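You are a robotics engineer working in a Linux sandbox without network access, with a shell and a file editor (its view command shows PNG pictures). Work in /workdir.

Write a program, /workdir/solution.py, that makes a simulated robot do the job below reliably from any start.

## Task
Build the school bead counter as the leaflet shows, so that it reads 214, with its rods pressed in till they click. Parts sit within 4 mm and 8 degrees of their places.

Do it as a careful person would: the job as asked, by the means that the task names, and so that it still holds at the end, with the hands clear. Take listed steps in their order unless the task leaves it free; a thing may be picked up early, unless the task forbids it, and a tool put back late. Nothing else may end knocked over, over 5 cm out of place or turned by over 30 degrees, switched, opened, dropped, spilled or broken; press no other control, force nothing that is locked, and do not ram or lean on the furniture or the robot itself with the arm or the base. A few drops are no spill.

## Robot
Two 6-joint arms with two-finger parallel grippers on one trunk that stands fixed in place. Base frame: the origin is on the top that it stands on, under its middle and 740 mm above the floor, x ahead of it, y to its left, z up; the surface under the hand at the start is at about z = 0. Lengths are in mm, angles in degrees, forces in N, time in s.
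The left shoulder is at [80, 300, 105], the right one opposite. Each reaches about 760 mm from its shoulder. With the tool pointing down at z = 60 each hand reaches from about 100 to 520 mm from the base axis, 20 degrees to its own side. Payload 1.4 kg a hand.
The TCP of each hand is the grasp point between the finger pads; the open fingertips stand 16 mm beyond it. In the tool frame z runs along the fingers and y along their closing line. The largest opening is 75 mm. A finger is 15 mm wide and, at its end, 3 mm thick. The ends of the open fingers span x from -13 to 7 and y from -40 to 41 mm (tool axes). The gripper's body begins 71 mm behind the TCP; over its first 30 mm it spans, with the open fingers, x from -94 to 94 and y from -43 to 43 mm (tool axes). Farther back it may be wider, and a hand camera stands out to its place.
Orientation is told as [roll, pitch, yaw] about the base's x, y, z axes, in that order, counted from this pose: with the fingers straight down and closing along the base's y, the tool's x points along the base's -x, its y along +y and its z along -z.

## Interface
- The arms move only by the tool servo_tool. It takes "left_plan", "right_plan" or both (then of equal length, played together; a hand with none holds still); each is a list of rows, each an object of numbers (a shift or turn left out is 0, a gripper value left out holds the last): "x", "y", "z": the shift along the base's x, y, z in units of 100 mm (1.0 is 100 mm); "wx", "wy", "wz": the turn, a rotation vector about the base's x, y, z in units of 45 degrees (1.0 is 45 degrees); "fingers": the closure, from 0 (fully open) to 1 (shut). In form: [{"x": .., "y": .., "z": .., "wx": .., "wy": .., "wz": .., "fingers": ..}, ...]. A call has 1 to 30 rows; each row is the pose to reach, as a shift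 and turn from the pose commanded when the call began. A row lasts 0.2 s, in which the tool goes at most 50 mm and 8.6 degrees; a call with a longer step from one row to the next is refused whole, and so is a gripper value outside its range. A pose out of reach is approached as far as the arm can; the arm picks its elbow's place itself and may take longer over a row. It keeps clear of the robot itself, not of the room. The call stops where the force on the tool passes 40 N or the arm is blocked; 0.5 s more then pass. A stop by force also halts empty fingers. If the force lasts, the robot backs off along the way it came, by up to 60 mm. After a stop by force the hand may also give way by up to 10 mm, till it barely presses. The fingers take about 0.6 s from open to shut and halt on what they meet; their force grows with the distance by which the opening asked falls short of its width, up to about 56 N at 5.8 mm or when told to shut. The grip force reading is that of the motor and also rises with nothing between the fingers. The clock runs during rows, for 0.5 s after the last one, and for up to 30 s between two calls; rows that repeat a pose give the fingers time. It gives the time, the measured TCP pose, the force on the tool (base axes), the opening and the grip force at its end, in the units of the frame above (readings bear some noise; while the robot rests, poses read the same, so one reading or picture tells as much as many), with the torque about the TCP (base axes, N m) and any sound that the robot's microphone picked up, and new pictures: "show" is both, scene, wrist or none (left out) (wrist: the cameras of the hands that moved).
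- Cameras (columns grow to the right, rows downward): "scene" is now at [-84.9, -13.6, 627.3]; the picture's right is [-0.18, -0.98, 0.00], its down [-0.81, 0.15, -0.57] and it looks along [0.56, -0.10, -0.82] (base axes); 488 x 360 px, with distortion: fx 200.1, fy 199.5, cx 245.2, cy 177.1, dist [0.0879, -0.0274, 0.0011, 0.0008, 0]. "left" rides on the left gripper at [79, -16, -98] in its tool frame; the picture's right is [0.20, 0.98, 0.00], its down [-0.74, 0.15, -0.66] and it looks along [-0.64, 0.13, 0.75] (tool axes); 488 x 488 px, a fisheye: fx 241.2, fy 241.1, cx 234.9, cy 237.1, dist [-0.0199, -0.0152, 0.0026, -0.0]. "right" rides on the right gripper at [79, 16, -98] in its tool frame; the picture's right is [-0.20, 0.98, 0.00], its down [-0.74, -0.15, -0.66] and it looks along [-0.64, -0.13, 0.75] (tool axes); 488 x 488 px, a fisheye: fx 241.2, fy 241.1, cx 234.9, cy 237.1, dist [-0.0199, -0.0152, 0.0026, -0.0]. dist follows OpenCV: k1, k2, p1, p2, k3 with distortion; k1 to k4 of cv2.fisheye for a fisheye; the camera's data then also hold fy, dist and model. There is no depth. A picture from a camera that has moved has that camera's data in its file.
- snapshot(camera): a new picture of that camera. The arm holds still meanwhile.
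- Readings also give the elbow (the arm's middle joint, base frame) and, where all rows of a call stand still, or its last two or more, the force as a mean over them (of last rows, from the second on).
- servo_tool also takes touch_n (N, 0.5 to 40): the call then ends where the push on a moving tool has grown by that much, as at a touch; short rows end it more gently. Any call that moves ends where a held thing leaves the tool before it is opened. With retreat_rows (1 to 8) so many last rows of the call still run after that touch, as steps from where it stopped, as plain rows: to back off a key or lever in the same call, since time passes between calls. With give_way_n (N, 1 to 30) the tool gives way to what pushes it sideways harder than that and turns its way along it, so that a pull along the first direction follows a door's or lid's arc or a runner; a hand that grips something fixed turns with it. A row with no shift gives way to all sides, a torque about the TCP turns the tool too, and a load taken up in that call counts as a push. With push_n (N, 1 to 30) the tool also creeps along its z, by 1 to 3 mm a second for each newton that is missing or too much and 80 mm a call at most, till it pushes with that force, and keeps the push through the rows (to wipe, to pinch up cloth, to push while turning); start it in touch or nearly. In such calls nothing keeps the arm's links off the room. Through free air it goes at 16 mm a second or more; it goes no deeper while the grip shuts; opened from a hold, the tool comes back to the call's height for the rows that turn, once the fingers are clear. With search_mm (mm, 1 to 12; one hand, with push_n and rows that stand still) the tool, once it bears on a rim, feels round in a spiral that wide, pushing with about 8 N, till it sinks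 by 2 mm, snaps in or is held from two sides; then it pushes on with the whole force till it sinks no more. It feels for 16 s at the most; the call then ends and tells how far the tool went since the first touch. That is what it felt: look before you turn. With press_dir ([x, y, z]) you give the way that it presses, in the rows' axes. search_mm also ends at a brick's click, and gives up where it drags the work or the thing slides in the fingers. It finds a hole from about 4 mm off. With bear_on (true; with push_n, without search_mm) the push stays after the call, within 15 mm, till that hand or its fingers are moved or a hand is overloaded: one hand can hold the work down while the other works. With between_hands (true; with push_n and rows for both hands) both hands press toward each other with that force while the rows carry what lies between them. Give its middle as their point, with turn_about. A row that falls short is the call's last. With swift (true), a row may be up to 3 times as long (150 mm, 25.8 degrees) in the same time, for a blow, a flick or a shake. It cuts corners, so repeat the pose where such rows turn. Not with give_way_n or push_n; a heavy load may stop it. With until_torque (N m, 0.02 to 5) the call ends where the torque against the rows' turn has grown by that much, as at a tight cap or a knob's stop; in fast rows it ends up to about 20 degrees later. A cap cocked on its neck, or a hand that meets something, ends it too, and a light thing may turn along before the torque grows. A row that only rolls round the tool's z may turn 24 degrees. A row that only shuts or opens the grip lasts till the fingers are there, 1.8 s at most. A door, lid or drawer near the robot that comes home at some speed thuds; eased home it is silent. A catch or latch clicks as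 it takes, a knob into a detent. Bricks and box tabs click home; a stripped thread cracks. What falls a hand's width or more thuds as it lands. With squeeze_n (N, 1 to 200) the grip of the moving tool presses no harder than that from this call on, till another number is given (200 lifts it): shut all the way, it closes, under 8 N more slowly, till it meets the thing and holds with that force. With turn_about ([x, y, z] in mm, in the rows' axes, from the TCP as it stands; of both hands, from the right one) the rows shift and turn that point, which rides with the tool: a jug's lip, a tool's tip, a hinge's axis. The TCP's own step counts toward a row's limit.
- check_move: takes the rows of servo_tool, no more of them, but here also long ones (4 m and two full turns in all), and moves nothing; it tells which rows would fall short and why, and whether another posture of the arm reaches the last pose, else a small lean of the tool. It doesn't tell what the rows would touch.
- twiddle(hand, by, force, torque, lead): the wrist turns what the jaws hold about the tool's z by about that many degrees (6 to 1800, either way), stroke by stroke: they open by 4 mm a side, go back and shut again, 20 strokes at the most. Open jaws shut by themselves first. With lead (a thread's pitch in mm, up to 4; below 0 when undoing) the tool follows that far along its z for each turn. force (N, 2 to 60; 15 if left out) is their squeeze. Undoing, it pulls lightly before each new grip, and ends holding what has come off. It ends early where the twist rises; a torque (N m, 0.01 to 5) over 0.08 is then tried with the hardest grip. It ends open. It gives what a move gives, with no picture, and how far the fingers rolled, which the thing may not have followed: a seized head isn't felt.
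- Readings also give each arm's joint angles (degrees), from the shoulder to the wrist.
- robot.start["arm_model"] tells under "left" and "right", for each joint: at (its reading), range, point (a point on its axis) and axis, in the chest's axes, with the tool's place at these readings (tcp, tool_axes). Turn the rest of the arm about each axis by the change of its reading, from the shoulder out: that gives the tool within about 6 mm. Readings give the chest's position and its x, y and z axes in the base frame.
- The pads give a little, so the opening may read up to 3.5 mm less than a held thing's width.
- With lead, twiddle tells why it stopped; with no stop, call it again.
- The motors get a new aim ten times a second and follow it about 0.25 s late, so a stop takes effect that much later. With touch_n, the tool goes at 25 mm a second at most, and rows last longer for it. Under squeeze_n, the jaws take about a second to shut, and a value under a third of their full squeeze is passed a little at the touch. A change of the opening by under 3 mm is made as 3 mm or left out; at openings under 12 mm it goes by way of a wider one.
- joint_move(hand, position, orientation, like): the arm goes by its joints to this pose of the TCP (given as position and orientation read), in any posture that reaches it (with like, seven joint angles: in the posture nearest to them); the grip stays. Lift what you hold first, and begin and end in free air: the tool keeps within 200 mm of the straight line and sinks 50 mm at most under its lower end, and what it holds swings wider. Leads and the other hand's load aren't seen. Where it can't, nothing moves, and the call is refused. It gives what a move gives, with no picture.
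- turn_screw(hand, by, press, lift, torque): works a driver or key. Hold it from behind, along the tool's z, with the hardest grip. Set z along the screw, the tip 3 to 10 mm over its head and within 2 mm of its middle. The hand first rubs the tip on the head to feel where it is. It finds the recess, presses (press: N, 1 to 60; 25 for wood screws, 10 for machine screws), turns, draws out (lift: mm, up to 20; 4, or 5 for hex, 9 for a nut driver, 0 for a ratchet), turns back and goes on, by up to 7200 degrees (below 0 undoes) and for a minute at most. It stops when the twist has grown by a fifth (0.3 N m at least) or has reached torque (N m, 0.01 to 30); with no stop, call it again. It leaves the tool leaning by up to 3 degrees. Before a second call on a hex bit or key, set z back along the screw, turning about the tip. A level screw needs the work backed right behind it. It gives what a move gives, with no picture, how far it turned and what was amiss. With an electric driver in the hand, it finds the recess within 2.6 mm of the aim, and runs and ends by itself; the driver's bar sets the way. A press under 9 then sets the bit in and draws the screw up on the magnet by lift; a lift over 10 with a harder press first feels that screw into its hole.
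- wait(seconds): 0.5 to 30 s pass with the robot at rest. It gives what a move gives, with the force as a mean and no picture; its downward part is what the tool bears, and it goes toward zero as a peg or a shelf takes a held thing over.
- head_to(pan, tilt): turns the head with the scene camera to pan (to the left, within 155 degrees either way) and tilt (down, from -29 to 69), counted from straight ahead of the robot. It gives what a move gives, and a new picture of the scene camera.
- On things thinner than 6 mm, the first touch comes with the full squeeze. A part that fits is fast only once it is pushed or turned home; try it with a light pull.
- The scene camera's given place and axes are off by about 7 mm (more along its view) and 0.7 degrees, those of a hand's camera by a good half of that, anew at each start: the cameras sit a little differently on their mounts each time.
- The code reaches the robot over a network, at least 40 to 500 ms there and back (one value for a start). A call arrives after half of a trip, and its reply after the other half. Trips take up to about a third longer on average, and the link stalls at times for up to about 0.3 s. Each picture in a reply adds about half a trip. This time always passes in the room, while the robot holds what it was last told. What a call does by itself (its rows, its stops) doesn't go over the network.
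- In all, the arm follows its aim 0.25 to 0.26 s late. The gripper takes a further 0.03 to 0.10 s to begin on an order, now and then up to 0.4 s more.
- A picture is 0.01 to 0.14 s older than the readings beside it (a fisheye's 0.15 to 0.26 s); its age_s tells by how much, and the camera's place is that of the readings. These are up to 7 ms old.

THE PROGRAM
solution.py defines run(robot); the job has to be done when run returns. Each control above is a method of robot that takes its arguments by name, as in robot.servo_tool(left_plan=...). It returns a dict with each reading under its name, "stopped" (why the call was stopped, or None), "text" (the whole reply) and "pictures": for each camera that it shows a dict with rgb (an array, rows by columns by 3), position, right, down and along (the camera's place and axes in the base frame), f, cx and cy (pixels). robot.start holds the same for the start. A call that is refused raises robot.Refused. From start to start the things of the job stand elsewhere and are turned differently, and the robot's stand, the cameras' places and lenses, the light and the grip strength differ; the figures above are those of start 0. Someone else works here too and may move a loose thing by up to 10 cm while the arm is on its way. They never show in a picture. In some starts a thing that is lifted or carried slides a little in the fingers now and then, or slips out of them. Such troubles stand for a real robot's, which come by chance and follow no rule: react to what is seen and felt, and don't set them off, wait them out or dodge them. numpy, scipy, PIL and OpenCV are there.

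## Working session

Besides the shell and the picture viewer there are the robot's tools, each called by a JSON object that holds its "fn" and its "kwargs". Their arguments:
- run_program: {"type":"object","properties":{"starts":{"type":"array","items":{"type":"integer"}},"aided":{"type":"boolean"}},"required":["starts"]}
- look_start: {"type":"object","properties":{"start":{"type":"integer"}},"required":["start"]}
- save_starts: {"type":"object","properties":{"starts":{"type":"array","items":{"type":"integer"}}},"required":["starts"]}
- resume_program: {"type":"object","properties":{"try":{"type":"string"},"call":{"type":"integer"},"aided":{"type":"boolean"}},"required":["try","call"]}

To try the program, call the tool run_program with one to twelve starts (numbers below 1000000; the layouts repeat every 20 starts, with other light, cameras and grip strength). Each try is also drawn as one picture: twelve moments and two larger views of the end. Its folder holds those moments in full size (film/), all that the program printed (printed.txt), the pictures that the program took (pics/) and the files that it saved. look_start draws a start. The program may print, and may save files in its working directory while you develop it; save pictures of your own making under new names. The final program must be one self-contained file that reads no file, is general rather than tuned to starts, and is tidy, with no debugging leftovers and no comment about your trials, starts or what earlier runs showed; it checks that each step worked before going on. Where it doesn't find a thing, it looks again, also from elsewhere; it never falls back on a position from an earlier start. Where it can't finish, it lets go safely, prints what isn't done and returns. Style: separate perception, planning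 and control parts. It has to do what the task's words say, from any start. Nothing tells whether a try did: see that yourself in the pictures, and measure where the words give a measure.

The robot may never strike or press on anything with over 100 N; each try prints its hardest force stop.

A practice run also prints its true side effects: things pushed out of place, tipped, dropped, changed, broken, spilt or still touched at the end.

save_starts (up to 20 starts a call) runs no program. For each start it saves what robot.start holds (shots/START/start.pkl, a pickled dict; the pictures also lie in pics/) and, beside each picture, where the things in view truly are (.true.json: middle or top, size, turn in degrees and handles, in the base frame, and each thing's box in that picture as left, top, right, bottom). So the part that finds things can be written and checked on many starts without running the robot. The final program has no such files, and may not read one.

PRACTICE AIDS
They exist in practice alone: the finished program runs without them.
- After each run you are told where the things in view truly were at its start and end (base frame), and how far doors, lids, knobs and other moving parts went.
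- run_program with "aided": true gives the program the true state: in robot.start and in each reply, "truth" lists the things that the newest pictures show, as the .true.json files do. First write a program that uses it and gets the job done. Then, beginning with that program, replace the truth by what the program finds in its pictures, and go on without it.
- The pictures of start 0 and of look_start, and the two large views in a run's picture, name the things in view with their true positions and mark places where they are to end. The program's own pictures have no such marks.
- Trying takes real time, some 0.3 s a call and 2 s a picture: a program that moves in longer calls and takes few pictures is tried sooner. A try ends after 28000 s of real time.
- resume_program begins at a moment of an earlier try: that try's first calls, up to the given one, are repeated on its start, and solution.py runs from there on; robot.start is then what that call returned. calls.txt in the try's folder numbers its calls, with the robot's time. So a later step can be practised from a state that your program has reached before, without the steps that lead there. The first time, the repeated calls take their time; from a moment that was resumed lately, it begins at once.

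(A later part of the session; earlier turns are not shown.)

```bash
cd /workdir; wc -l src/*.py; ls runs | tail -15; awk -F'[][ ]' '$2>=30 && $2<=90' runs/015_start49/trace.txt | cut -c1-260
```

```text
   332 src/10_geometry.py
   357 src/20_parts.py
   427 src/30_vision.py
   282 src/35_scene.py
   411 src/40_planning.py
   379 src/50_control.py
   139 src/60_task.py
  2327 total
014_start1
014_start2
014_start3
015_start16
015_start26
015_start28
015_start30
015_start31
015_start32
015_start33
015_start36
015_start39
015_start43
015_start46
015_start49
[33 63s] look r*86/t99/t!31 r*93/t99/t99 B99 bt97 R99 R88 Y91 G98 G96 G94 | B [ 248.8 -103.4   15. ] e[ 6.8 -0.4  0. ] | r [199.1 -68.7 108.9] e[ 7.1 -0.7 -0.1] held [ 0.8  0.4  0.2 -0.2  1.4  0.1] sense -9.0
[37 70s] push 0 rest [-1.3 -1.5  5.1] F [-1.5 -0.4  2.2] w 8.5
[37 70s] entered [ 0.7  1.6 -7.9]
[38 72s] push 17.0 rest [-1.1 -2.1  3.1] F [-0.6 -0.8 17.4] w 8.5
[39 73s] HEARD snap STOP None
[39 73s] push 25.0 rest [-0.5 -1.3 -3.6] F [ 0.2  0.3 21.7] w 8.5
[43 78s] look B99/r92 bt95 rt99 R99 R99 Y94 G98 G99 G99 | r [200.8 -68.3  85. ] e[ 7.8 -0.3 -0. ] seat [-0.4  0.6 -0.  -0.4 -0.3  0. ] sense -9.0
[43 78s] == pressing in a rod
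[44 78s] chosen Grip r [ 266. -339.  125.] L13 d-5 m22 75.1 [10.0] rejected 0
[44 78s] PICK rod r [ 266. -339.  125.] L13 d-5 m22 o 34
[47 86s] look B99 rt96/H99/r83/r84 RL99 | rt [ 227.4 -339.7    6.5] e[ 4.4  0.3 -8.5] sense -9.0
[49 88s] look B99 rt96/H99/r87/r82 RL99 | rt [ 227.6 -339.5    6.5] e[ 4.6  0.5 -8.5] sense -9.0
[51 91s] grasped 8.7 [ 8.3  0.  44.5] [-13.2   0.  -55.8]
[52 91s] chosen Stance r [ 247. -105.  150.] L13 d7 m19 26.0 None rejected 0
[55 98s] look r*99/t99/t99 B99/r90 bt99 rt99/H99 R99 Y85 G94 G91 | B [ 248.5 -103.5   15. ] e[ 6.5 -0.5  0. ] | r [ 249.4 -106.   160.9] e[ 7.4 -1.  -0.1] held [-0.4  0.2 -0.1 -0.1 -0.   0. ] sense -9.0
[57 100s] look r*97/t99/t62 B99/r90 bt96 rt99/H99 R99 R98 Y84 G98 G99 G99 | B [ 248.5 -103.5   15. ] e[ 6.5 -0.5  0. ] | r [ 249.9 -102.2  122.4] e[ 7.9 -0.2 -0.6] held [-0.5  0.2 -0.1 -0.  -0.   0. ] sense -9.0
[59 102s] look r*89/t99/t!8 r*93/t99/t99 B99/r90 bt94 rt99/H99 R90 R99 Y84 G99 G99 G99 | B [ 248.5 -103.3   15. ] e[ 6.5 -0.3  0. ] | r [ 247.5 -104.2  108.8] e[ 6.5 -1.2 -1.2] held [ 0.5  0.4  0.3 -0.2  1.5  0. ] sense -9.0
[63 109s] push 0 rest [-1.9 -1.6  4.6] F [-0.3  0.2  4.6] w 8.7
[63 109s] entered [ 0.9  1.5 -8.4]
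[64 111s] push 17.0 rest [-1.6 -1.8  3.1] F [-0.1 -1.1 18.4] w 8.7
[65 113s] push 25.0 rest [-2.3 -3.2 -1.5] F [-1.5 -0.3 25.1] w 8.7
[66 114s] push 33.0 rest [-1.7 -3.1 -3.1] F [ 0.3 -0.2 26.3] w 8.7
[66 114s] PRINT pressing in a rod: the rod hasn't clicked
[67 116s] HEARD snap STOP None
[70 119s] chosen Stance r [ 245. -105.  151.] L15 d-23 m19 24.9 None rejected 0
[73 123s] look r*73/t99/t85 B!26/r!40 B!33/r!40 B!39/r!13 B!38/r52 B!31/r!18 bt99 rt85/H99 RL99 R99 R99 Y85 G99 G99 G99 | B [ 248.7 -103.2   15. ] e[  7.7   0.8 -75. ] | r [ 248.  -104.3  158.7] e[ 8.  -0.3 -1.3] held [-0.   0.2  0.5 -0.2  1.5  0.1] sense -9.0
[73 123s] PRINT pressing in a rod: the base isn't where it was
[77 128s] overview [('B', [346.0, -178.0]), ('bt', [223.0, 149.0]), ('rt', [228.0, -340.0]), ('RL', [212.0, -334.0]), ('R', [131.0, 228.0]), ('R', [194.0, 102.0]), ('Y', [195.0, 150.0]), ('G', [260.0, 276.0]), ('G', [251.0, 220.0]), ('G', [250.0, 125.0]), ('G'
[78 134s] lookout r [ 299. -198.  215.] L19 d0 m10 at [ 346.4 -178.1   15. ]
[79 134s] look r*73/t99/t!46 r*73/t99/t92 B!28/r!28 B!31/r47 B!33/r!22 B!56/r!40 B!36/r!20 bt97 rt78/H98/r94 RL99 R99 Y99 G98 G96 | B [ 346.4 -178.    15. ] e[ 41.4  14.  -86. ] | r [ 306.4 -195.1  169.5] e[ 8.4 -1.1 -1.5] held [-0.7 -0.1  0.3 -0.1  0.4  0. ] 
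[80 140s] lookout r [ 279. -174.  215.] L20 d-36 m6 at [ 330. -180.    0.]
[81 140s] look r*79/t99/t85 B!23/r!30 B!24/r!41 B!33/r!19 B!33/r!23 B!51/r!37 rt66/H93/r91 RL99 | B [ 346.5 -178.2   15. ] e[ 59.5  -2.2 -86. ] | r [ 287.1 -175.3  169.6] e[ 8.1 -1.3 -1.4] held [-0.5  0.   0.3 -0.2  0.6  0. ] sense -9.0
[82 146s] lookout r [298. -50. 214.] L19 d0 m10 at [330. -10.   0.]
[83 146s] look r*73/t99/t69 B!20/r!6 B!33/r!33 B!32/r!19 B!39/r!15 B!27/r!23 bt74 R99 R94 Y75 G98 G50 G!0 G!0 | B [ 346.4 -178.2   15. ] e[  48.4 -140.2  -86. ] | r [302.7 -44.2 168.5] e[ 9.7 -0.2 -2.5] held [-0.4  0.   0.3 -0.1  0.7  0. ] sense -9.0
[84 153s] lookout r [ 283. -334.  219.] L21 d-1 m9 at [ 330. -350.    0.]
[85 153s] look r*63/t99/t!31 r*77/t99/t99 B!11/r!30 B!26/r!31 B!30/r!16 rt!36/H91/r!33 rt!42/H87/r82 rt!55/H!39/r!36 rt!11/H!15/r58 RL97 | B [ 346.2 -178.2   15. ] e[ 50.2 155.8 -91. ] | r [ 295.5 -334.9  175.7] e[ 8.5 -1.9 -0.3] held [-4.  -0.6  0.3  0.4 -3.4
[86 160s] lag 9.5 1.8 [-5.1 -7.8 -2. ] F [-0.2 -0.1 -2.5]
[86 160s] lookout r [ 131. -225.  213.] L32 d0 m3 at [ 170. -180.    0.]
[87 160s] look r*91/t99/t99 B!30/r!25 B!37/r!29 B!28/r!18 B!27/r!19 B!30/r!29 rt69/H77/r81 RL88 G92 | B [ 346.4 -178.    15. ] e[194.4  19.  -89. ] | r [ 147.3 -210.2  172.5] e[10.3  3.8  2.5] held [-4.4 -0.7  0.7  0.4 -3.2 -0.1] sense -9.0
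[88 166s] lookout r [155. -60. 215.] L20 d0 m11 at [170. -10.   0.]
[89 166s] look r*93/t99/t99 B!21/r!10 B!27/r!14 B!37/r!20 B!41/r!38 B!45/r!34 bt78 R99 R75 Y96 G99 G!0 G!8 | B [ 346.3 -178.    15. ] e[ 194.3 -131.   -83. ] | r [159.3 -49.9 169.3] e[11.3  4.1  1.3] held [-4.5 -0.6  1.   0.3 -3.1 -0.1] sense -9.0
```

```bash
cd /workdir; cat src/60_task.py
```

```text
class Assembly:
    """The steps of the leaflet."""
    ATTEMPTS = 8

    def __init__(self, robot):
        self.robot, self.worker = robot, Worker(robot)
        self.scene, self.base = self.worker.scene, self.worker.scene.base

    def survey(self):
        """Finds the base and the beads, and calibrates both arms on them."""
        worker, scene = self.worker, self.scene
        right, left = worker.hands
        scene.first_overview(View(self.robot.start["pictures"]["scene"], worker.head))
        if self.base.lost or sum(not bead.lost for bead in scene.beads) < 3:
            worker.park(left)
            worker.park(right)
            scene.first_overview(worker.head_view())
        beads = [bead.position() for bead in scene.beads if not bead.lost]
        if self.base.lost or not beads:
            raise Setback("the base and the beads aren't to be seen")
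        worker.rise(right)
        worker.busy = left
        worker.calibrate(left, np.mean(beads, 0))
        worker.park(left)
        scene.note_hems(worker.head_view())
        worker.calibrate(right, self.base.position())
        scene.anchor(right.arm)

    def read_labels(self):
        """Looks at the base's long sides till it is clear which rod counts the hundreds."""
        base = self.base
        for side in (1, -1, 1, -1):
            self.worker.need(base)
            if abs(base.sense) < 3:
                self.worker.inspect(base, apply(base.pose(), side * base.half[1] * EY), side * base.pose()[:3, 1])
        if abs(base.sense) < 2:
            raise Setback("the labels on the base can't be read")

    def fit_rod(self, hole):
        worker, scene, base = self.worker, self.scene, self.base
        worker.need(base)
        worker.need(scene.rod_tray)
        if not (scene.holder.known or worker.inspect(scene.holder, scene.rod_tray.position())):
            raise Setback("the rods aren't to be seen")
        seat = Seat(base, frame(base.mouth(hole) + Rod.half[2] * EZ), base.HOLE_DEPTH, hole)
        stance = worker.bring([rod for rod in scene.rods if rod not in base.rods], seat)
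        hand, rod = worker.busy, stance.part
        hand.sounds = ""
        worker.mate(hand, stance)
        for force in (17.0, 25.0, 33.0):
            if "snap" not in hand.sounds:
                with contextlib.suppress(Setback):
                    hand.push(stance.pose(-seat.depth), 6.0, force)
        if "snap" not in hand.sounds:
            raise Setback("the rod hasn't clicked")
        worker.let_go(hand, seat)
        worker.look(hand, rod)

    def _check_seated(self, part, seat):
        """Makes sure that a part shows in the counter, or else that it lies nowhere else."""
        if not self.worker.confirm(part):
            self.scene.set_down(part, part.position(), lost=True)
            if self.worker.locate(part):
                raise Setback(f"the {part.name} has fallen off")
            self.base.attach(part, seat.hole)

    def thread_bead(self, column):
        worker, base = self.worker, self.base
        worker.need(base)
        hole = base.hole_of(column)
        seat = Seat(base.rods[hole], frame((Rod.half[2] + Bead.half[2]) * EZ), 40.0, hole)
        stance = worker.bring(self.scene.loose_beads(COLUMNS[column][0]), seat)
        hand = worker.busy
        worker.mate(hand, stance)
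        hand.push(stance.pose(-worker.planner.free_depth(stance, 70.0)), 10.0)
        worker.let_go(hand, seat)
        self._check_seated(stance.part, seat)

    def fit_rail(self):
        worker, rail, seat = self.worker, self.scene.rail, RailSeat(self.base)
        worker.need(self.base)
        stance = worker.bring([rail], seat)
        hand = worker.busy
        worker.mate(hand, stance)
        hand.push(stance.pose(-seat.depth), 4.0, 6.0)
        worker.let_go(hand, seat)
        self._check_seated(rail, seat)
        for _ in range(3):
            ends = apply(rail.local_pose(), [self.base.PITCH * EX, -self.base.PITCH * EX])
            if ends[:, 2].max() < self.base.place_for(rail)[2] + 3.5:
                return
            worker.inspect(rail, rail.position())
        raise Setback("the rail doesn't sit on all three rods")

    def steps(self):
        """Yields each step's name and action, in the leaflet's order."""
        yield "finding the parts", self.survey
        yield "reading the labels", self.read_labels
        for hole in sorted(range(3), key=lambda hole: -apply(self.base.pose(), self.base.mouth(hole))[1]):
            yield "pressing in a rod", functools.partial(self.fit_rod, hole)
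        for column, (colour, count) in enumerate(COLUMNS):
            for _ in range(count):
                yield f"threading a {colour} bead", functools.partial(self.thread_bead, column)
        yield "setting the rail on", self.fit_rail

    def attempt(self, name, action):
        """Tries a step till it works; returns whether it did."""
        for count in range(self.ATTEMPTS):
            try:
                if count:
                    self.worker.recover()
                action()
                return True
            except (Setback, self.robot.Refused) as setback:
                print(f"{name}: {setback}")
        return False

    def clear_hands(self):
        """Puts down what is still held, and parks both hands."""
        worker = self.worker
        worker.busy.relax()
        for hand in sorted(worker.hands, key=lambda hand: hand is not worker.busy):
            if hand.arm.load:
                worker.put_down(hand, worker.planner.resting_places(hand.arm.load))
            worker.park(hand)


def run(robot):
    assembly = Assembly(robot)
    for name, action in assembly.steps():
        if not assembly.attempt(name, action):
            print(f"Not done: {name}, and the steps after it.")
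            break
    else:
        print("The bead counter is built and reads 214.")
    if not assembly.attempt("clearing the hands", assembly.clear_hands):
        print("Not done: clearing the hands.")
```

```bash
cd /workdir; cat src/50_control.py
```

```text
# ======================================================================================
# Control
# ======================================================================================

class Setback(Exception):
    """A step didn't work, and may be tried again."""


def reading_of(reply, side):
    roll, pitch, yaw = reply[side + "_orientation"]
    return frame(reply[side + "_position"], rotation(EZ * yaw) @ rotation(EY * pitch) @ rotation(EX * roll) @ TOOL_DOWN)


def rows_between(start, poses):
    """The rows of a plan that leads from start through the poses."""
    rows, last = [], np.zeros(3)
    for pose in poses:
        turn = turn_of(pose[:3, :3] @ start[:3, :3].T)
        last = min(turn, turn - 360 * unit(turn), key=lambda option: np.linalg.norm(option - last))
        change = np.r_[(pose[:3, 3] - start[:3, 3]) / 100, last / 45]
        rows.append(dict(zip(("x", "y", "z", "wx", "wy", "wz"), change.tolist())))
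    return rows


class Hand:
    """Moves one arm to true poses, and keeps its model in step with the readings.

    aim is the reading that was last asked for. In free air it is set to the present reading before
    each move, which takes out sag; in touch it is kept, so that the strain of the soft arm is known.
    """
    MOUNT_SIGMA = [3.3, 2.5, 3.3, 0.4, 0.4, 0.4]
    STIFFNESS = np.array([1.5, 1.5, 1.45, 0.4, 0.4, 0.4])
    MOST_ROWS = 22
    MOST_LAG = 24.0
    MOST_STRAIN = 16.0

    def __init__(self, robot, belief, side):
        start = robot.start
        self.robot, self.side = robot, side
        self.aim = reading_of(start, side)
        self.arm = Arm(belief, side, np.add(start["chest position"], start["arm_model"][side]["point"][0]), self.aim)
        self.arm.opening = start[side + "_grip_width"]
        self.mount = inverse(self.aim) @ picture_pose(start["pictures"][side])
        self.camera = Camera(belief, self.mount, self.MOUNT_SIGMA, self.arm)
        self.fingers = Fingers(belief, self.arm)
        fit_parts(View(start["pictures"][side], self.camera, self.fingers), [self.fingers])
        self.sounds, self.leaning = "", False

    def view(self):
        picture = self.robot.snapshot(camera=self.side)["pictures"][self.side]
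        self.arm.moved_to(picture_pose(picture) @ inverse(self.mount))
        return View(picture, self.camera, self.fingers)

    def clears_robot(self, readings):
        """Whether the arm could go through these readings without meeting the robot itself."""
        reply = self.robot.check_move(**{self.side + "_plan": rows_between(self.arm.reading, readings)})
        return "would meet" not in reply["text"]

    def _play(self, readings, stride=38.0, opening=None):
        """Asks for these readings in turn, in rows no longer than stride."""
        steps = []
        for a, b in zip([self.aim] + readings, readings):
            distance, angle = gap_between(a, b)
            count = int(max(1, np.ceil(distance / stride), np.ceil(angle / 7.5)))
            steps += [between(a, b, (i + 1) / count) for i in range(count)]
        grip = {} if opening is None else {"fingers": 1 - opening / WIDEST}
        for first in range(0, len(steps), self.MOST_ROWS):
            batch = steps[first:first + self.MOST_ROWS]
            reply = self.robot.servo_tool(**{self.side + "_plan": [{**row, **grip} for row in rows_between(self.aim, batch)]})
            self.arm.moved_to(reading_of(reply, self.side))
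            self.arm.opening = reply[self.side + "_grip_width"]
            self.sounds += reply.get("heard") or ""
            self.leaning = "leant on" in reply["text"]
            self.aim = self.arm.reading if reply["stopped"] or "out of reach" in reply["text"] else batch[-1]
            if reply["stopped"]:
                raise Setback(f"the {self.side} arm was stopped: {reply['stopped']}")

    def follow(self, poses, stride=38.0, opening=None):
        """Goes through free air."""
        self.aim = self.arm.reading
        self._play([self.arm.reading_for(pose) for pose in poses], stride, opening)
        if gap_between(poses[-1], self.arm.pose())[0] > self.MOST_LAG:
            raise Setback(f"the {self.side} arm is held up")

    def settle(self, pose, tolerance, point=(0, 0, 0)):
        """Goes through free air till a point of the tool's frame is within tolerance of its place, or nearly."""
        strain = np.zeros(3)
        for tries_left in range(7, -1, -1):
            now = self.arm.pose()
            miss, angle = apply(pose, point) - apply(now, point), gap_between(now, pose)[1]
            excess = np.linalg.norm(miss * [1, 1, 0.6]) - tolerance
            if (excess < 0 and angle < 1.0) or (excess < 2.5 and not tries_left):
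                self.aim = self.arm.reading
                return
            self.follow([pose if angle > 0.6 else shifted(now, miss)], 12.0)
            strain += self.aim[:3, 3] - self.arm.reading[:3, 3]
            if self.leaning or np.linalg.norm(strain) > self.MOST_STRAIN:
                break
        self.aim = shifted(self.arm.reading, strain)
        raise Setback(f"the {self.side} hand doesn't get to its place")

    def push(self, pose, stride, force=0.0):
        """Goes on in touch; with force, asks each joint for as much more as it yields when pressing down so hard."""
        joints = self.arm.joints_for(pose)
        tool, points, axes = self.arm.kinematics.chain(joints)
        torques = np.sum(axes * np.cross(tool[:3, 3] - points, -force * EZ), 1) / 1000
        self._play([self.arm.kinematics.chain(joints + torques / self.STIFFNESS)[0]] * 2, stride)

    def relax(self):
        """Takes back the strain of a push."""
        self._play([self.arm.reading] * 2, 10.0)

    def set_fingers(self, opening):
        self._play([self.aim], opening=opening)

    def spans(self, part):
        """Whether the fingers stand as far apart as the part is wide."""
        return -4.0 < self.arm.opening - 2 * part.half[1] < 0.3


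class Worker:
    """The skills of the two hands: looking, travelling, picking up and mating."""
    HEAD_SIGMA = [8.0, 8.0, 8.0, 0.9, 0.9, 0.9]
    NUDGES = [(0, 0), (0, 0), (2, 0), (-2, 0), (0, 2), (0, -2), (4, 0), (-4, 0)]
    LEEWAYS = (10.0, 3.0)
    MOST_CHECKS = 100

    def __init__(self, robot):
        self.robot, belief = robot, Belief()
        self.hands = [Hand(robot, belief, side) for side in ("right", "left")]
        self.head = Camera(belief, picture_pose(robot.start["pictures"]["scene"]), self.HEAD_SIGMA)
        self.scene = Scene(belief)
        self.planner = Planner(self.scene, [hand.arm for hand in self.hands])
        self.busy, self.goal = self.hands[0], None

    # ---- Travelling

    def engage(self, arm):
        """Returns the hand of this arm, once the other one has made way."""
        if arm is not self.busy.arm:
            self.park(self.busy)
            self.busy = next(hand for hand in self.hands if hand.arm is arm)
        return self.busy

    def rise(self, hand):
        column = self.planner.column(hand.arm, hand.arm.pose())
        if column[-1][2, 3] > column[0][2, 3] + 6:
            hand.follow(column[1:])

    def travel(self, hand, pose, short=0.0, opening=None):
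        """Goes up, across at cruising height, and down to short above a pose."""
        self.engage(hand.arm)
        self.rise(hand)
        self.goal, column = pose, self.planner.column(hand.arm, pose)
        legs = self.planner.cruise(hand.arm, hand.arm.pose(), column[-1])
        if legs is None:
            raise Setback(f"the {hand.side} arm has no clear way")
        hand.follow([step for leg in legs for step in leg + leg[-1:]], 45.0, opening)
        descent = [step for step in column[-2::-1] if step[2, 3] >= pose[2, 3] + short]
        if descent:
            hand.follow(descent)

    def park(self, hand):
        self.busy = hand
        if gap_between(hand.arm.pose(), self.planner.home(hand.arm))[0] > 30:
            self.travel(hand, self.planner.home(hand.arm))

    def first_in_reach(self, options, leeways=LEEWAYS):
        """The best of these grips or stances that keeps clear of the robot itself by one of the leeways, or None."""
        options = sorted(options, key=lambda option: -option.score)[:self.MOST_CHECKS]
        for leeway, option in itertools.product(leeways, options):
            hand = self.engage(option.arm)
            if hand.clears_robot(self.planner.trial_route(option.arm, option.pose(-option.depth), leeway)):
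                return option
        return None

    def recover(self):
        """After a setback, takes the strain off the working hand and draws it up, round the robot's body if need be."""
        hand = self.busy
        if self.goal is not None:
            self.planner.failed_at.append((hand.arm, self.goal))
        self.goal = None
        hand.relax()
        self._has_lost_load(hand)
        for column in self.planner.ways_up(hand.arm):
            if hand.clears_robot([hand.arm.reading_for(pose) for pose in column]):
                hand.follow(column)
                return

    # ---- Looking

    def head_view(self):
        return View(self.robot.snapshot(camera="scene")["pictures"]["scene"], self.head)

    def _has_lost_load(self, hand):
        part = hand.arm.load
        if part is None or hand.spans(part):
            return False
        self.scene.set_down(part, part.position(), lost=True)
        return True

    def check_load(self, hand):
        part = hand.arm.load
        if self._has_lost_load(hand):
            raise Setback(f"the {part.name} has slipped out of the fingers")

    def look(self, hand, *wanted, around=None):
        """Takes a picture with a hand's camera; returns whether it confirms all the wanted parts."""
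        self.check_load(hand)
        confirmed = self.scene.observe(hand.view(), wanted, around)
        return all(part in confirmed for part in wanted)

    def go_to_lookout(self, hands, target, facing=None):
        """Brings the one of these hands that has the best view over a target; returns it, or None."""
        options = [(score + 3 * (hand is self.busy), hand, pose)
                   for hand in hands for score, pose in self.planner.lookouts(hand.arm, target, facing)]
        if not options:
            return None
        _, hand, pose = max(options, key=lambda option: option[0])
        self.travel(hand, pose)
        self.planner.looked_from.append((hand.arm, pose))
        return hand

    def inspect(self, part, target, facing=None):
        """Looks for a part around a target, from a lookout that hasn't been used yet if possible."""
        hand = self.go_to_lookout(self.hands, target, facing)
        return hand is not None and self.look(hand, part, around=target)

    def locate(self, part):
        """Searches for a lost part: with the head's camera, at its last place, and then all over the table."""
        self.scene.overview(self.head_view())
        near = part.position() if part.known else self.busy.arm.pose()[:3, 3]
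        return any(self.inspect(part, target) for target in [near] * part.known + self.planner.search_points(near))

    def need(self, part):
        if part.lost and not self.locate(part):
            raise Setback(f"the {part.name} isn't to be found")

    def confirm(self, part):
        """Whether a part shows where it has just been left, from here or else from other sides."""
        return self.look(self.busy, part) or any(self.inspect(part, part.position()) for _ in range(3))

    def calibrate(self, hand, target):
        """Lets a hand's camera learn from the base and the beads how its arm truly stands."""
        for _ in range(3):
            view = self.go_to_lookout([hand], target) and hand.view()
            if view and self.scene.calibrate(view):
                self.scene.observe(view)
                return
        raise Setback(f"the {hand.side} camera doesn't recognise the parts")

    def _still_holds(self, hand, anchor, option, planned):
        """Looks at the part that a grip or stance refers to; returns whether that is still about as planned."""
        self.look(hand, anchor)
        if anchor.lost:
            raise Setback(f"the {anchor.name} isn't where it was")
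        distance, angle = gap_between(planned, option.pose())
        return distance < 15 and angle < 5

    # ---- Picking up and putting down

    def _choose_grip(self, parts, seat):
        """A grip on one of the parts that brings it to the seat, or else a grip or drag that takes it to a better place."""
        if all(part.root().lost for part in parts):
            self.need(parts[0].root())
        parts = sorted((part for part in parts if not part.root().lost),
                       key=lambda part: (part.lost, np.linalg.norm(part.position() - seat.pose()[:3, 3])))
        offers = (lambda part: self.planner.grips(part, [seat]),
                  lambda part: self.planner.grips(part, self.planner.relay_places(part, seat)),
                  self.planner.drags)
        for leeway, offer, part in itertools.product(self.LEEWAYS, offers, parts):
            grip = self.first_in_reach(offer(part), [leeway])
            if grip:
                return grip
        raise Setback(f"there is no way to grip the {parts[0].name}")

    def _reach_for(self, grip):
        """Brings the fingers to a part in steps, looking before each; returns the hand."""
        hand, part, planned = self.engage(grip.arm), grip.part, grip.pose()
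        self.travel(hand, planned, 60.0 if isinstance(part, Rod) else 45.0, grip.opening)
        for gap, tolerance in ((18.0, 2.0), (0.0, 1.0)):
            if not self._still_holds(hand, part.root(), grip, planned):
                raise Setback(f"the {part.name} lies otherwise than planned")
            hand.settle(grip.pose(gap), tolerance)
        return hand

    def pick(self, grip):
        hand, part = self._reach_for(grip), grip.part
        hand.set_fingers(0.0)
        if not hand.spans(part):
            hand.set_fingers(grip.opening)
            part.lost = True
            raise Setback(f"the fingers have missed the {part.name}")
        self.scene.grasped(hand.arm, part)

    def drag(self, drag):
        hand, bead, start = self._reach_for(drag), drag.part, drag.pose(-drag.PRESS)
        for share in np.linspace(0, 1, int(np.linalg.norm(drag.way) / 20) + 2):
            hand.push(shifted(start, share * drag.way), 5.0, 2.0)
        hand.relax()
        self.scene.set_down(bead, bead.position() + drag.way)
        self.rise(hand)
        self.confirm(bead)

    def let_go(self, hand, seat):
        """Opens the fingers on a part that is at its seat, and draws the hand up."""
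        hand.relax()
        hand.set_fingers(hand.arm.load.OPENINGS[-1])
        self.scene.released(hand.arm, seat)
        self.rise(hand)

    def put_down(self, hand, places):
        """Leaves the held part at the first of these resting places that it can be brought to."""
        part = hand.arm.load
        stance = next(filter(None, (self.first_in_reach(self.planner.stances(hand.arm, place)) for place in places)), None)
        if stance is None:
            raise Setback(f"there is no way to put the {part.name} down")
        self.travel(hand, stance.pose(), 35.0)
        if stance.depth:
            self.mate(hand, stance)
        else:
            self.look(hand)
            hand.settle(stance.pose(3.0), 1.5)
        hand.push(stance.pose(-stance.depth - 2.0), 3.0)
        self.let_go(hand, stance.seat)
        self.look(hand, part)

    def take(self, parts, seat):
        """Gets one of the parts into a hand; returns that hand."""
        for _ in range(4):
            for hand in self.hands:
                if hand.arm.load in parts:
                    return hand
            grip = self._choose_grip(parts, seat)
            (self.drag if isinstance(grip, Drag) else self.pick)(grip)
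        raise Setback(f"the {parts[0].name} can't be got at")

    def bring(self, parts, seat):
        """Brings one of the parts high over the seat, with a change of grip on the way if need be; returns the stance."""
        for _ in range(5):
            hand = self.take(parts, seat)
            stance = self.first_in_reach(self.planner.stances(hand.arm, seat))
            if stance is None:
                self.put_down(hand, self.planner.relay_places(hand.arm.load, seat))
                continue
            planned = stance.pose()
            self.travel(hand, planned, CRUISE)
            if self._still_holds(hand, self.scene.base, stance, planned):
                return stance
        raise Setback(f"there is no way to bring the {parts[0].name} to its place")

    # ---- Mating

    def _line_up(self, hand, stance, planned):
        """Comes down in steps till a picture shows the part just over its seat."""
        for gap in (18.0, 5.0, 5.0, 5.0):
            hand.settle(stance.pose(gap), 2.0 if gap > 5 else 1.5, stance.end())
            if not self._still_holds(hand, stance.seat.body.root(), stance, planned):
                raise Setback(f"the {stance.part.name} or its seat has shifted")
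            if gap_between(hand.arm.pose(), stance.pose(5.0))[0] < 3.5:
                break

    def mate(self, hand, stance):
        """Starts the held part into its seat, and feels that it goes in."""
        part, seat, planned = stance.part, stance.seat, stance.pose()
        for nudge in self.NUDGES:
            self._line_up(hand, stance, planned)
            nudge = rotation(EZ * bearing(-stance.pose()[:3, 0])) @ [*nudge, 0.0]
            hand.settle(shifted(stance.pose(3.0), nudge), 0.6, stance.end())
            hand.push(shifted(stance.pose(-part.PROBE), nudge), 4.0)
            self.check_load(hand)
            if -seat.gap(part) > part.ENTERED:
                self.scene.entered(part, seat)
                return
            self.scene.missed(part, seat)
            hand.push(shifted(stance.pose(8.0), nudge), 6.0)
        raise Setback(f"the {part.name} doesn't go in")
```

```bash
cd /workdir; cat src/35_scene.py
```

```text
class Scene:
    """Keeps track of the parts: fits them anew in each view, and searches for those that aren't in their place."""
    DRIFT = np.array([0.3, 0.3, 0.0, 0.0, 0.0, 0.15])
    NUDGE = np.array([6.0, 6.0, 0.0, 0.0, 0.0, 3.0])
    ANYWHERE = np.array([40.0, 40.0, 0.0, 0.0, 0.0, 8.0])
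    SWAY = np.array([0.0, 0.0, 0.0, 0.08, 0.08, 0.0])
    SIGHT = 480.0
    GIVE = 0.8

    def __init__(self, belief):
        self.belief = belief
        self.table, self.base, self.rail = Body(belief), Base(belief), Rail(belief)
        self.bead_tray, self.rod_tray = Tray(belief, "bead tray", 215, 130), Tray(belief, "rod tray", 210, 155)
        self.holder = Holder(belief, self.rod_tray)
        self.rods = [Rod(belief, self.holder) for _ in range(3)]
        self.beads = [Bead(belief, colour) for colour, count in COLUMNS for _ in range(count)]
        self.parts = [self.base, self.bead_tray, self.rod_tray, self.holder, self.rail] + self.rods + self.beads
        self.heaps, self.hems = [], []

    # ---- What is known

    def obstacles(self, *left_out):
        """The solids of all that stands on the table."""
        standing = [part for part in self.parts if part.known and not part.is_held()]
        return self.heaps + [solid for part in standing if part not in left_out for solid in part.solids()]

    def screens(self, part):
        """The solids that may hide a part, and those against which its edges don't show."""
        others = [other for other in self.parts if other is not part and other.known and not other.root().lost]
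        alike = [other for other in others if isinstance(other, Bead) and other.colour == part.colour]
        return tuple([solid for other in group for solid in other.solids()] for group in (others, alike))

    def floor(self, point):
        """The height at which a small thing rests at this point."""
        for part, height in ((self.base, 2 * Base.half[2]), (self.bead_tray, Tray.FLOOR), (self.rod_tray, Tray.FLOOR)):
            if part.known and part.covers(point):
                return height
        return 0.0

    def loose_beads(self, colour):
        return [bead for bead in self.beads if bead.colour == colour and bead.parent is not self.base]

    # ---- What the hands have done and felt

    @staticmethod
    def _free(part):
        if part.is_held():
            part.parent.load = None
        elif part.parent is not None:
            part.parent.detach(part)

    def grasped(self, arm, part):
        """The arm has shut its fingers on the part, which lines the part up with the pads."""
        local = inverse(arm.pose()) @ part.pose()
        point = np.clip(inverse(local)[:3, 3], -part.spine, part.spine)
        up = unit(local[:3, 2] * [1, 0, 1])
        across = EY if part.is_round else EY * np.sign(local[1, 1])
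        axes = np.column_stack([np.cross(across, up), across, up])
        self._free(part)
        part.place(frame(apply(local, point) * [1, 0, 1] - axes @ point, axes), part.HELD_SIGMA, arm, point)
        arm.load = part

    def _felt(self, part, seat, axes, expected):
        """The held part lies at this distance from its seat along each of the axes."""
        miss = expected - axes @ (part.underside() + part.half[2] * EZ - seat.pose()[:3, 3])
        jacobian = axes @ motions(part.twists() - seat.body.twists(), part.underside())
        self.belief.correct(self.belief.save(), jacobian, miss, np.full(len(axes), 0.7 ** -2))

    def _swayed(self, seat):
        """The rods have some play in their holes: those that were touched may lean anew."""
        for rod in seat.rods():
            rod.place(rod.origin, rod.SEATED_SIGMA, self.base, rod.pivot)

    def missed(self, part, seat):
        """The held part bears on the rim of its seat."""
        self._felt(part, seat, EZ[None], -self.GIVE)
        self._swayed(seat)

    def entered(self, part, seat):
        self._felt(part, seat, np.array([EX, EY]), 0.0)

    def released(self, arm, seat):
        """The arm has let go of its part at a seat."""
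        part = arm.load
        if seat.body is self.table:
            self.set_down(part, part.position())
            return
        host = self.base if isinstance(seat.body, Rod) else seat.body
        self._free(part)
        self._swayed(seat)
        host.attach(part, seat.hole)
        host.root().loosen(self.NUDGE / 4)

    def set_down(self, part, point, lost=False):
        """The part is neither held nor in the counter, but rests at about this point."""
        self._free(part)
        part.place(flat_frame([*point[:2], self.floor(point) + part.half[2]], part.heading()), self.NUDGE / 3)
        part.lost = lost

    # ---- Pictures of the head's camera

    def overview(self, view):
        """Takes rough places for the lost parts from a view of the whole table."""
        self._search_beads(view, WORK_LOW, WORK_HIGH)
        for part in (self.base, self.bead_tray, self.rod_tray, self.rail):
            if part.lost and part.parent is None:
                self._search(view, part, WORK_LOW, WORK_HIGH)

    def first_overview(self, view):
        """Finds the base, the beads with their tray, and the heaps of cloth."""
        self.heaps = [Solid(frame(point), [0.7 * radius, 0.7 * radius, min(125.0, 2.5 * radius)], True)
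                      for point, radius in find_cloth(view, 30.0, 25.0)]
        self._search(view, self.base, WORK_LOW, WORK_HIGH)
        spots = [point for colour, count in COLUMNS for point in find_beads(view, colour)[:count]]
        if spots:
            self._search(view, self.bead_tray, *self._region(np.median(spots, 0)))
        self._search_beads(view, WORK_LOW, WORK_HIGH)

    def note_hems(self, view):
        """Notes how far the cloth spreads over the table."""
        self.hems = [Solid(frame(point), [radius, radius, 25.0], True) for point, radius in find_cloth(view, 5.0, 17.0)]

    # ---- Pictures of the hands' cameras

    def calibrate(self, view):
        """Lines up a hand's camera with the holes and beads; returns whether enough of them matched."""
        marks = [(bead.colour, bead, np.zeros(3)) for bead in self.beads if not bead.lost]
        spots = [(colour, view.project(point)) for colour, _ in COLUMNS for point in find_beads(view, colour)]
        if not self.base.lost:
            marks += [("hole", self.base, self.base.mouth(hole) - 1.4 * EZ) for hole in range(3)]
            spots += [("hole", view.project(point)) for point in find_holes(view, self.base.position())]
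        return len(marks) > 2 and match_marks(view, marks, spots) > 2

    def anchor(self, arm):
        """Ties the frame of all poses to an arm: pictures can't tell a shift or turn of everything together."""
        self.belief.freeze(np.r_[arm.shift[:2], arm.offset[0]])

    def observe(self, view, wanted=(), around=None):
        """Fits the parts in sight and searches for lost ones, around a point or their last place.

        Returns the parts that the view confirms.
        """
        confirmed, load, roots = [], view.camera.parent.load, [part.root() for part in wanted]
        if load:
            self._track_held(view, load)
        for rod in filter(None, self.base.rods):
            rod.loosen(self.SWAY)
        for part in self.parts:
            if part.parent is not None:
                continue
            in_sight = part.known and (part in roots or np.linalg.norm(part.position() - view.eye()) < self.SIGHT)
            found = self._track(view, part) if in_sight else None
            if found is not None:
                part.lost = not found
            sought = part in roots or (found == [] and part in (self.base, self.rod_tray, self.bead_tray))
            if part.lost and sought:
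                found = self._search(view, part, *self._region(part.position() if around is None else around))
            confirmed += found or []
            if found and part is self.rod_tray and not self.holder.known:
                confirmed += self._find_holder(view)
        confirmed += self._search_beads(view, *self._region(view.eye(), self.SIGHT))
        if self.base in confirmed and not any(self.base.stacks):
            self.base.sense = np.clip(self.base.sense + read_labels(view, self.base, self.screens(self.base)[0]), -9, 9)
        return confirmed

    def _fit(self, view, part):
        """Fits a part with what it carries; returns those whose outlines lie on edges, or None where too little shows."""
        carried = [other for other in self.parts if other.known and other is not part and other.root() is part]
        supports = fit_parts(view, [part] + carried, self.screens)
        if not supports:
            return None
        found = [other for other, support in supports.items() if support >= other.least_support]
        return found if part in found else []

    def _track(self, view, part):
        """Fits a part as lying where it lay, or else as having been nudged."""
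        arm, position = view.camera.parent, part.position()
        if isinstance(part, (Bead, Rail)) and abs(self.floor(position) + part.half[2] - position[2]) > 1:
            self.set_down(part, position, part.lost)
        for sigma, slack in ((self.DRIFT, 0.0), (self.NUDGE, 3.0)):
            saved = self.belief.save()
            part.loosen(sigma)
            self.belief.loosen(arm.slack, slack * arm.SLACK_SIGMA)
            found = self._fit(view, part)
            if found:
                return found
            self.belief.restore(saved)
            if found is None:
                break
        return found

    def _track_held(self, view, part):
        """Fits a held part as it last sat, or else as having slid and turned between the pads."""
        def support():
            supports = fit_parts(view, [part, *part.features], lambda shape: self.screens(part))
            return min((supports[shape] for shape in part.features or [part] if shape in supports), default=0.0)

        part.loosen(0.3 * part.HELD_SIGMA)
        saved = self.belief.save()
        steady = support()
        if steady + part.slide_gain < 0.95:
            fitted = self.belief.save()
            self.belief.restore(saved)
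            part.loosen(part.SLIDE_SIGMA)
            if support() <= max(steady + part.slide_gain, 0.6):
                self.belief.restore(fitted)

    # ---- Searching

    @staticmethod
    def _region(middle, reach=140.0):
        return np.clip(middle[:2] - reach, WORK_LOW, WORK_HIGH - 50), np.clip(middle[:2] + reach, WORK_LOW + 50, WORK_HIGH)

    def _adopt(self, view, part, point, heading):
        """Tries a place for a part whose middle shows at point; a hand's camera has to confirm it."""
        saved, earlier = self.belief.save(), (part.origin, part.parent, part.pivot)
        height = part.half[2] + (self.floor(point) if isinstance(part, (Bead, Rail)) else 0.0)
        sighted = height if part.is_round else height + part.half[2]
        point = view.eye() + (point - view.eye()) * (sighted - view.eye()[2]) / (point[2] - view.eye()[2])
        part.place(flat_frame([*point[:2], height], heading), self.ANYWHERE)
        pin(view, part, [np.zeros(3)] if part.is_round else [part.half * [sign, 0, 1] for sign in (1, -1)])
        part.lost = False
        found = [part] if view.fingers is None else self._fit(view, part)
        if found:
            part.known = True
            return found
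        self.belief.restore(saved)
        part.origin, part.parent, part.pivot = earlier
        part.lost = True
        return []

    def _search(self, view, part, low, high):
        """Searches a region for the base, a tray or the rail."""
        if part.is_round:
            return []
        others = [other for other in (self.base, self.bead_tray, self.rod_tray) if other is not part and not other.lost]
        top = 2 * part.half[2] + (Tray.FLOOR if part is self.rail else 0.0)
        for score, point, heading in find_rectangles(view, part.half, top, part.colour or "wood", low, high, 3.0)[:3]:
            if part.known and abs(wrap(heading - part.heading())) > 90:
                heading += 180
            taken = part is not self.rail and any(other.covers(point, 30) for other in others)
            found = self._adopt(view, part, point, heading) if score > 0.25 and not taken else []
            if found:
                return found
        return []

    def _search_beads(self, view, low, high):
        """Gives each lost bead a place of its colour that no other bead has; returns those beads."""
        found = []
        for colour, _ in COLUMNS:
            lost = [bead for bead in self.loose_beads(colour) if bead.lost and bead.parent is None]
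            taken = [solid for part in self.beads + [self.base] if not part.lost for solid in part.solids()]
            for point in find_beads(view, colour, low, high, taken) if lost else []:
                bead = min(lost, key=lambda bead: np.linalg.norm(bead.position() - point), default=None)
                if bead and self._adopt(view, bead, point, 0.0):
                    lost.remove(bead)
                    found.append(bead)
        return found

    def _find_holder(self, view):
        """Finds on which side of their tray the rods stand; returns them with their holder."""
        def fit(side):
            self.rod_tray.loosen(self.NUDGE)
            self.holder.place(frame([0, side * Holder.OFF_MIDDLE, Tray.FLOOR + Holder.half[2] - self.rod_tray.half[2]]),
                              [0.3, 0.3, 0.3, 0.0, 0.0, 0.1], self.rod_tray)
            for hole, rod in enumerate(self.rods):
                self.holder.attach(rod, hole)
            return fit_parts(view, [self.holder, self.rod_tray] + self.rods, self.screens).get(self.holder, 0.0)

        saved, supports = self.belief.save(), {}
        for side in (1, -1):
            supports[side] = fit(side)
            self.belief.restore(saved)
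        side = max(supports, key=supports.get)
        if supports[side] < max(0.6, supports[-side] + 0.15):
            return []
        fit(side)
        for part in [self.holder] + self.rods:
            part.known, part.lost = True, False
        return [self.holder] + self.rods
```

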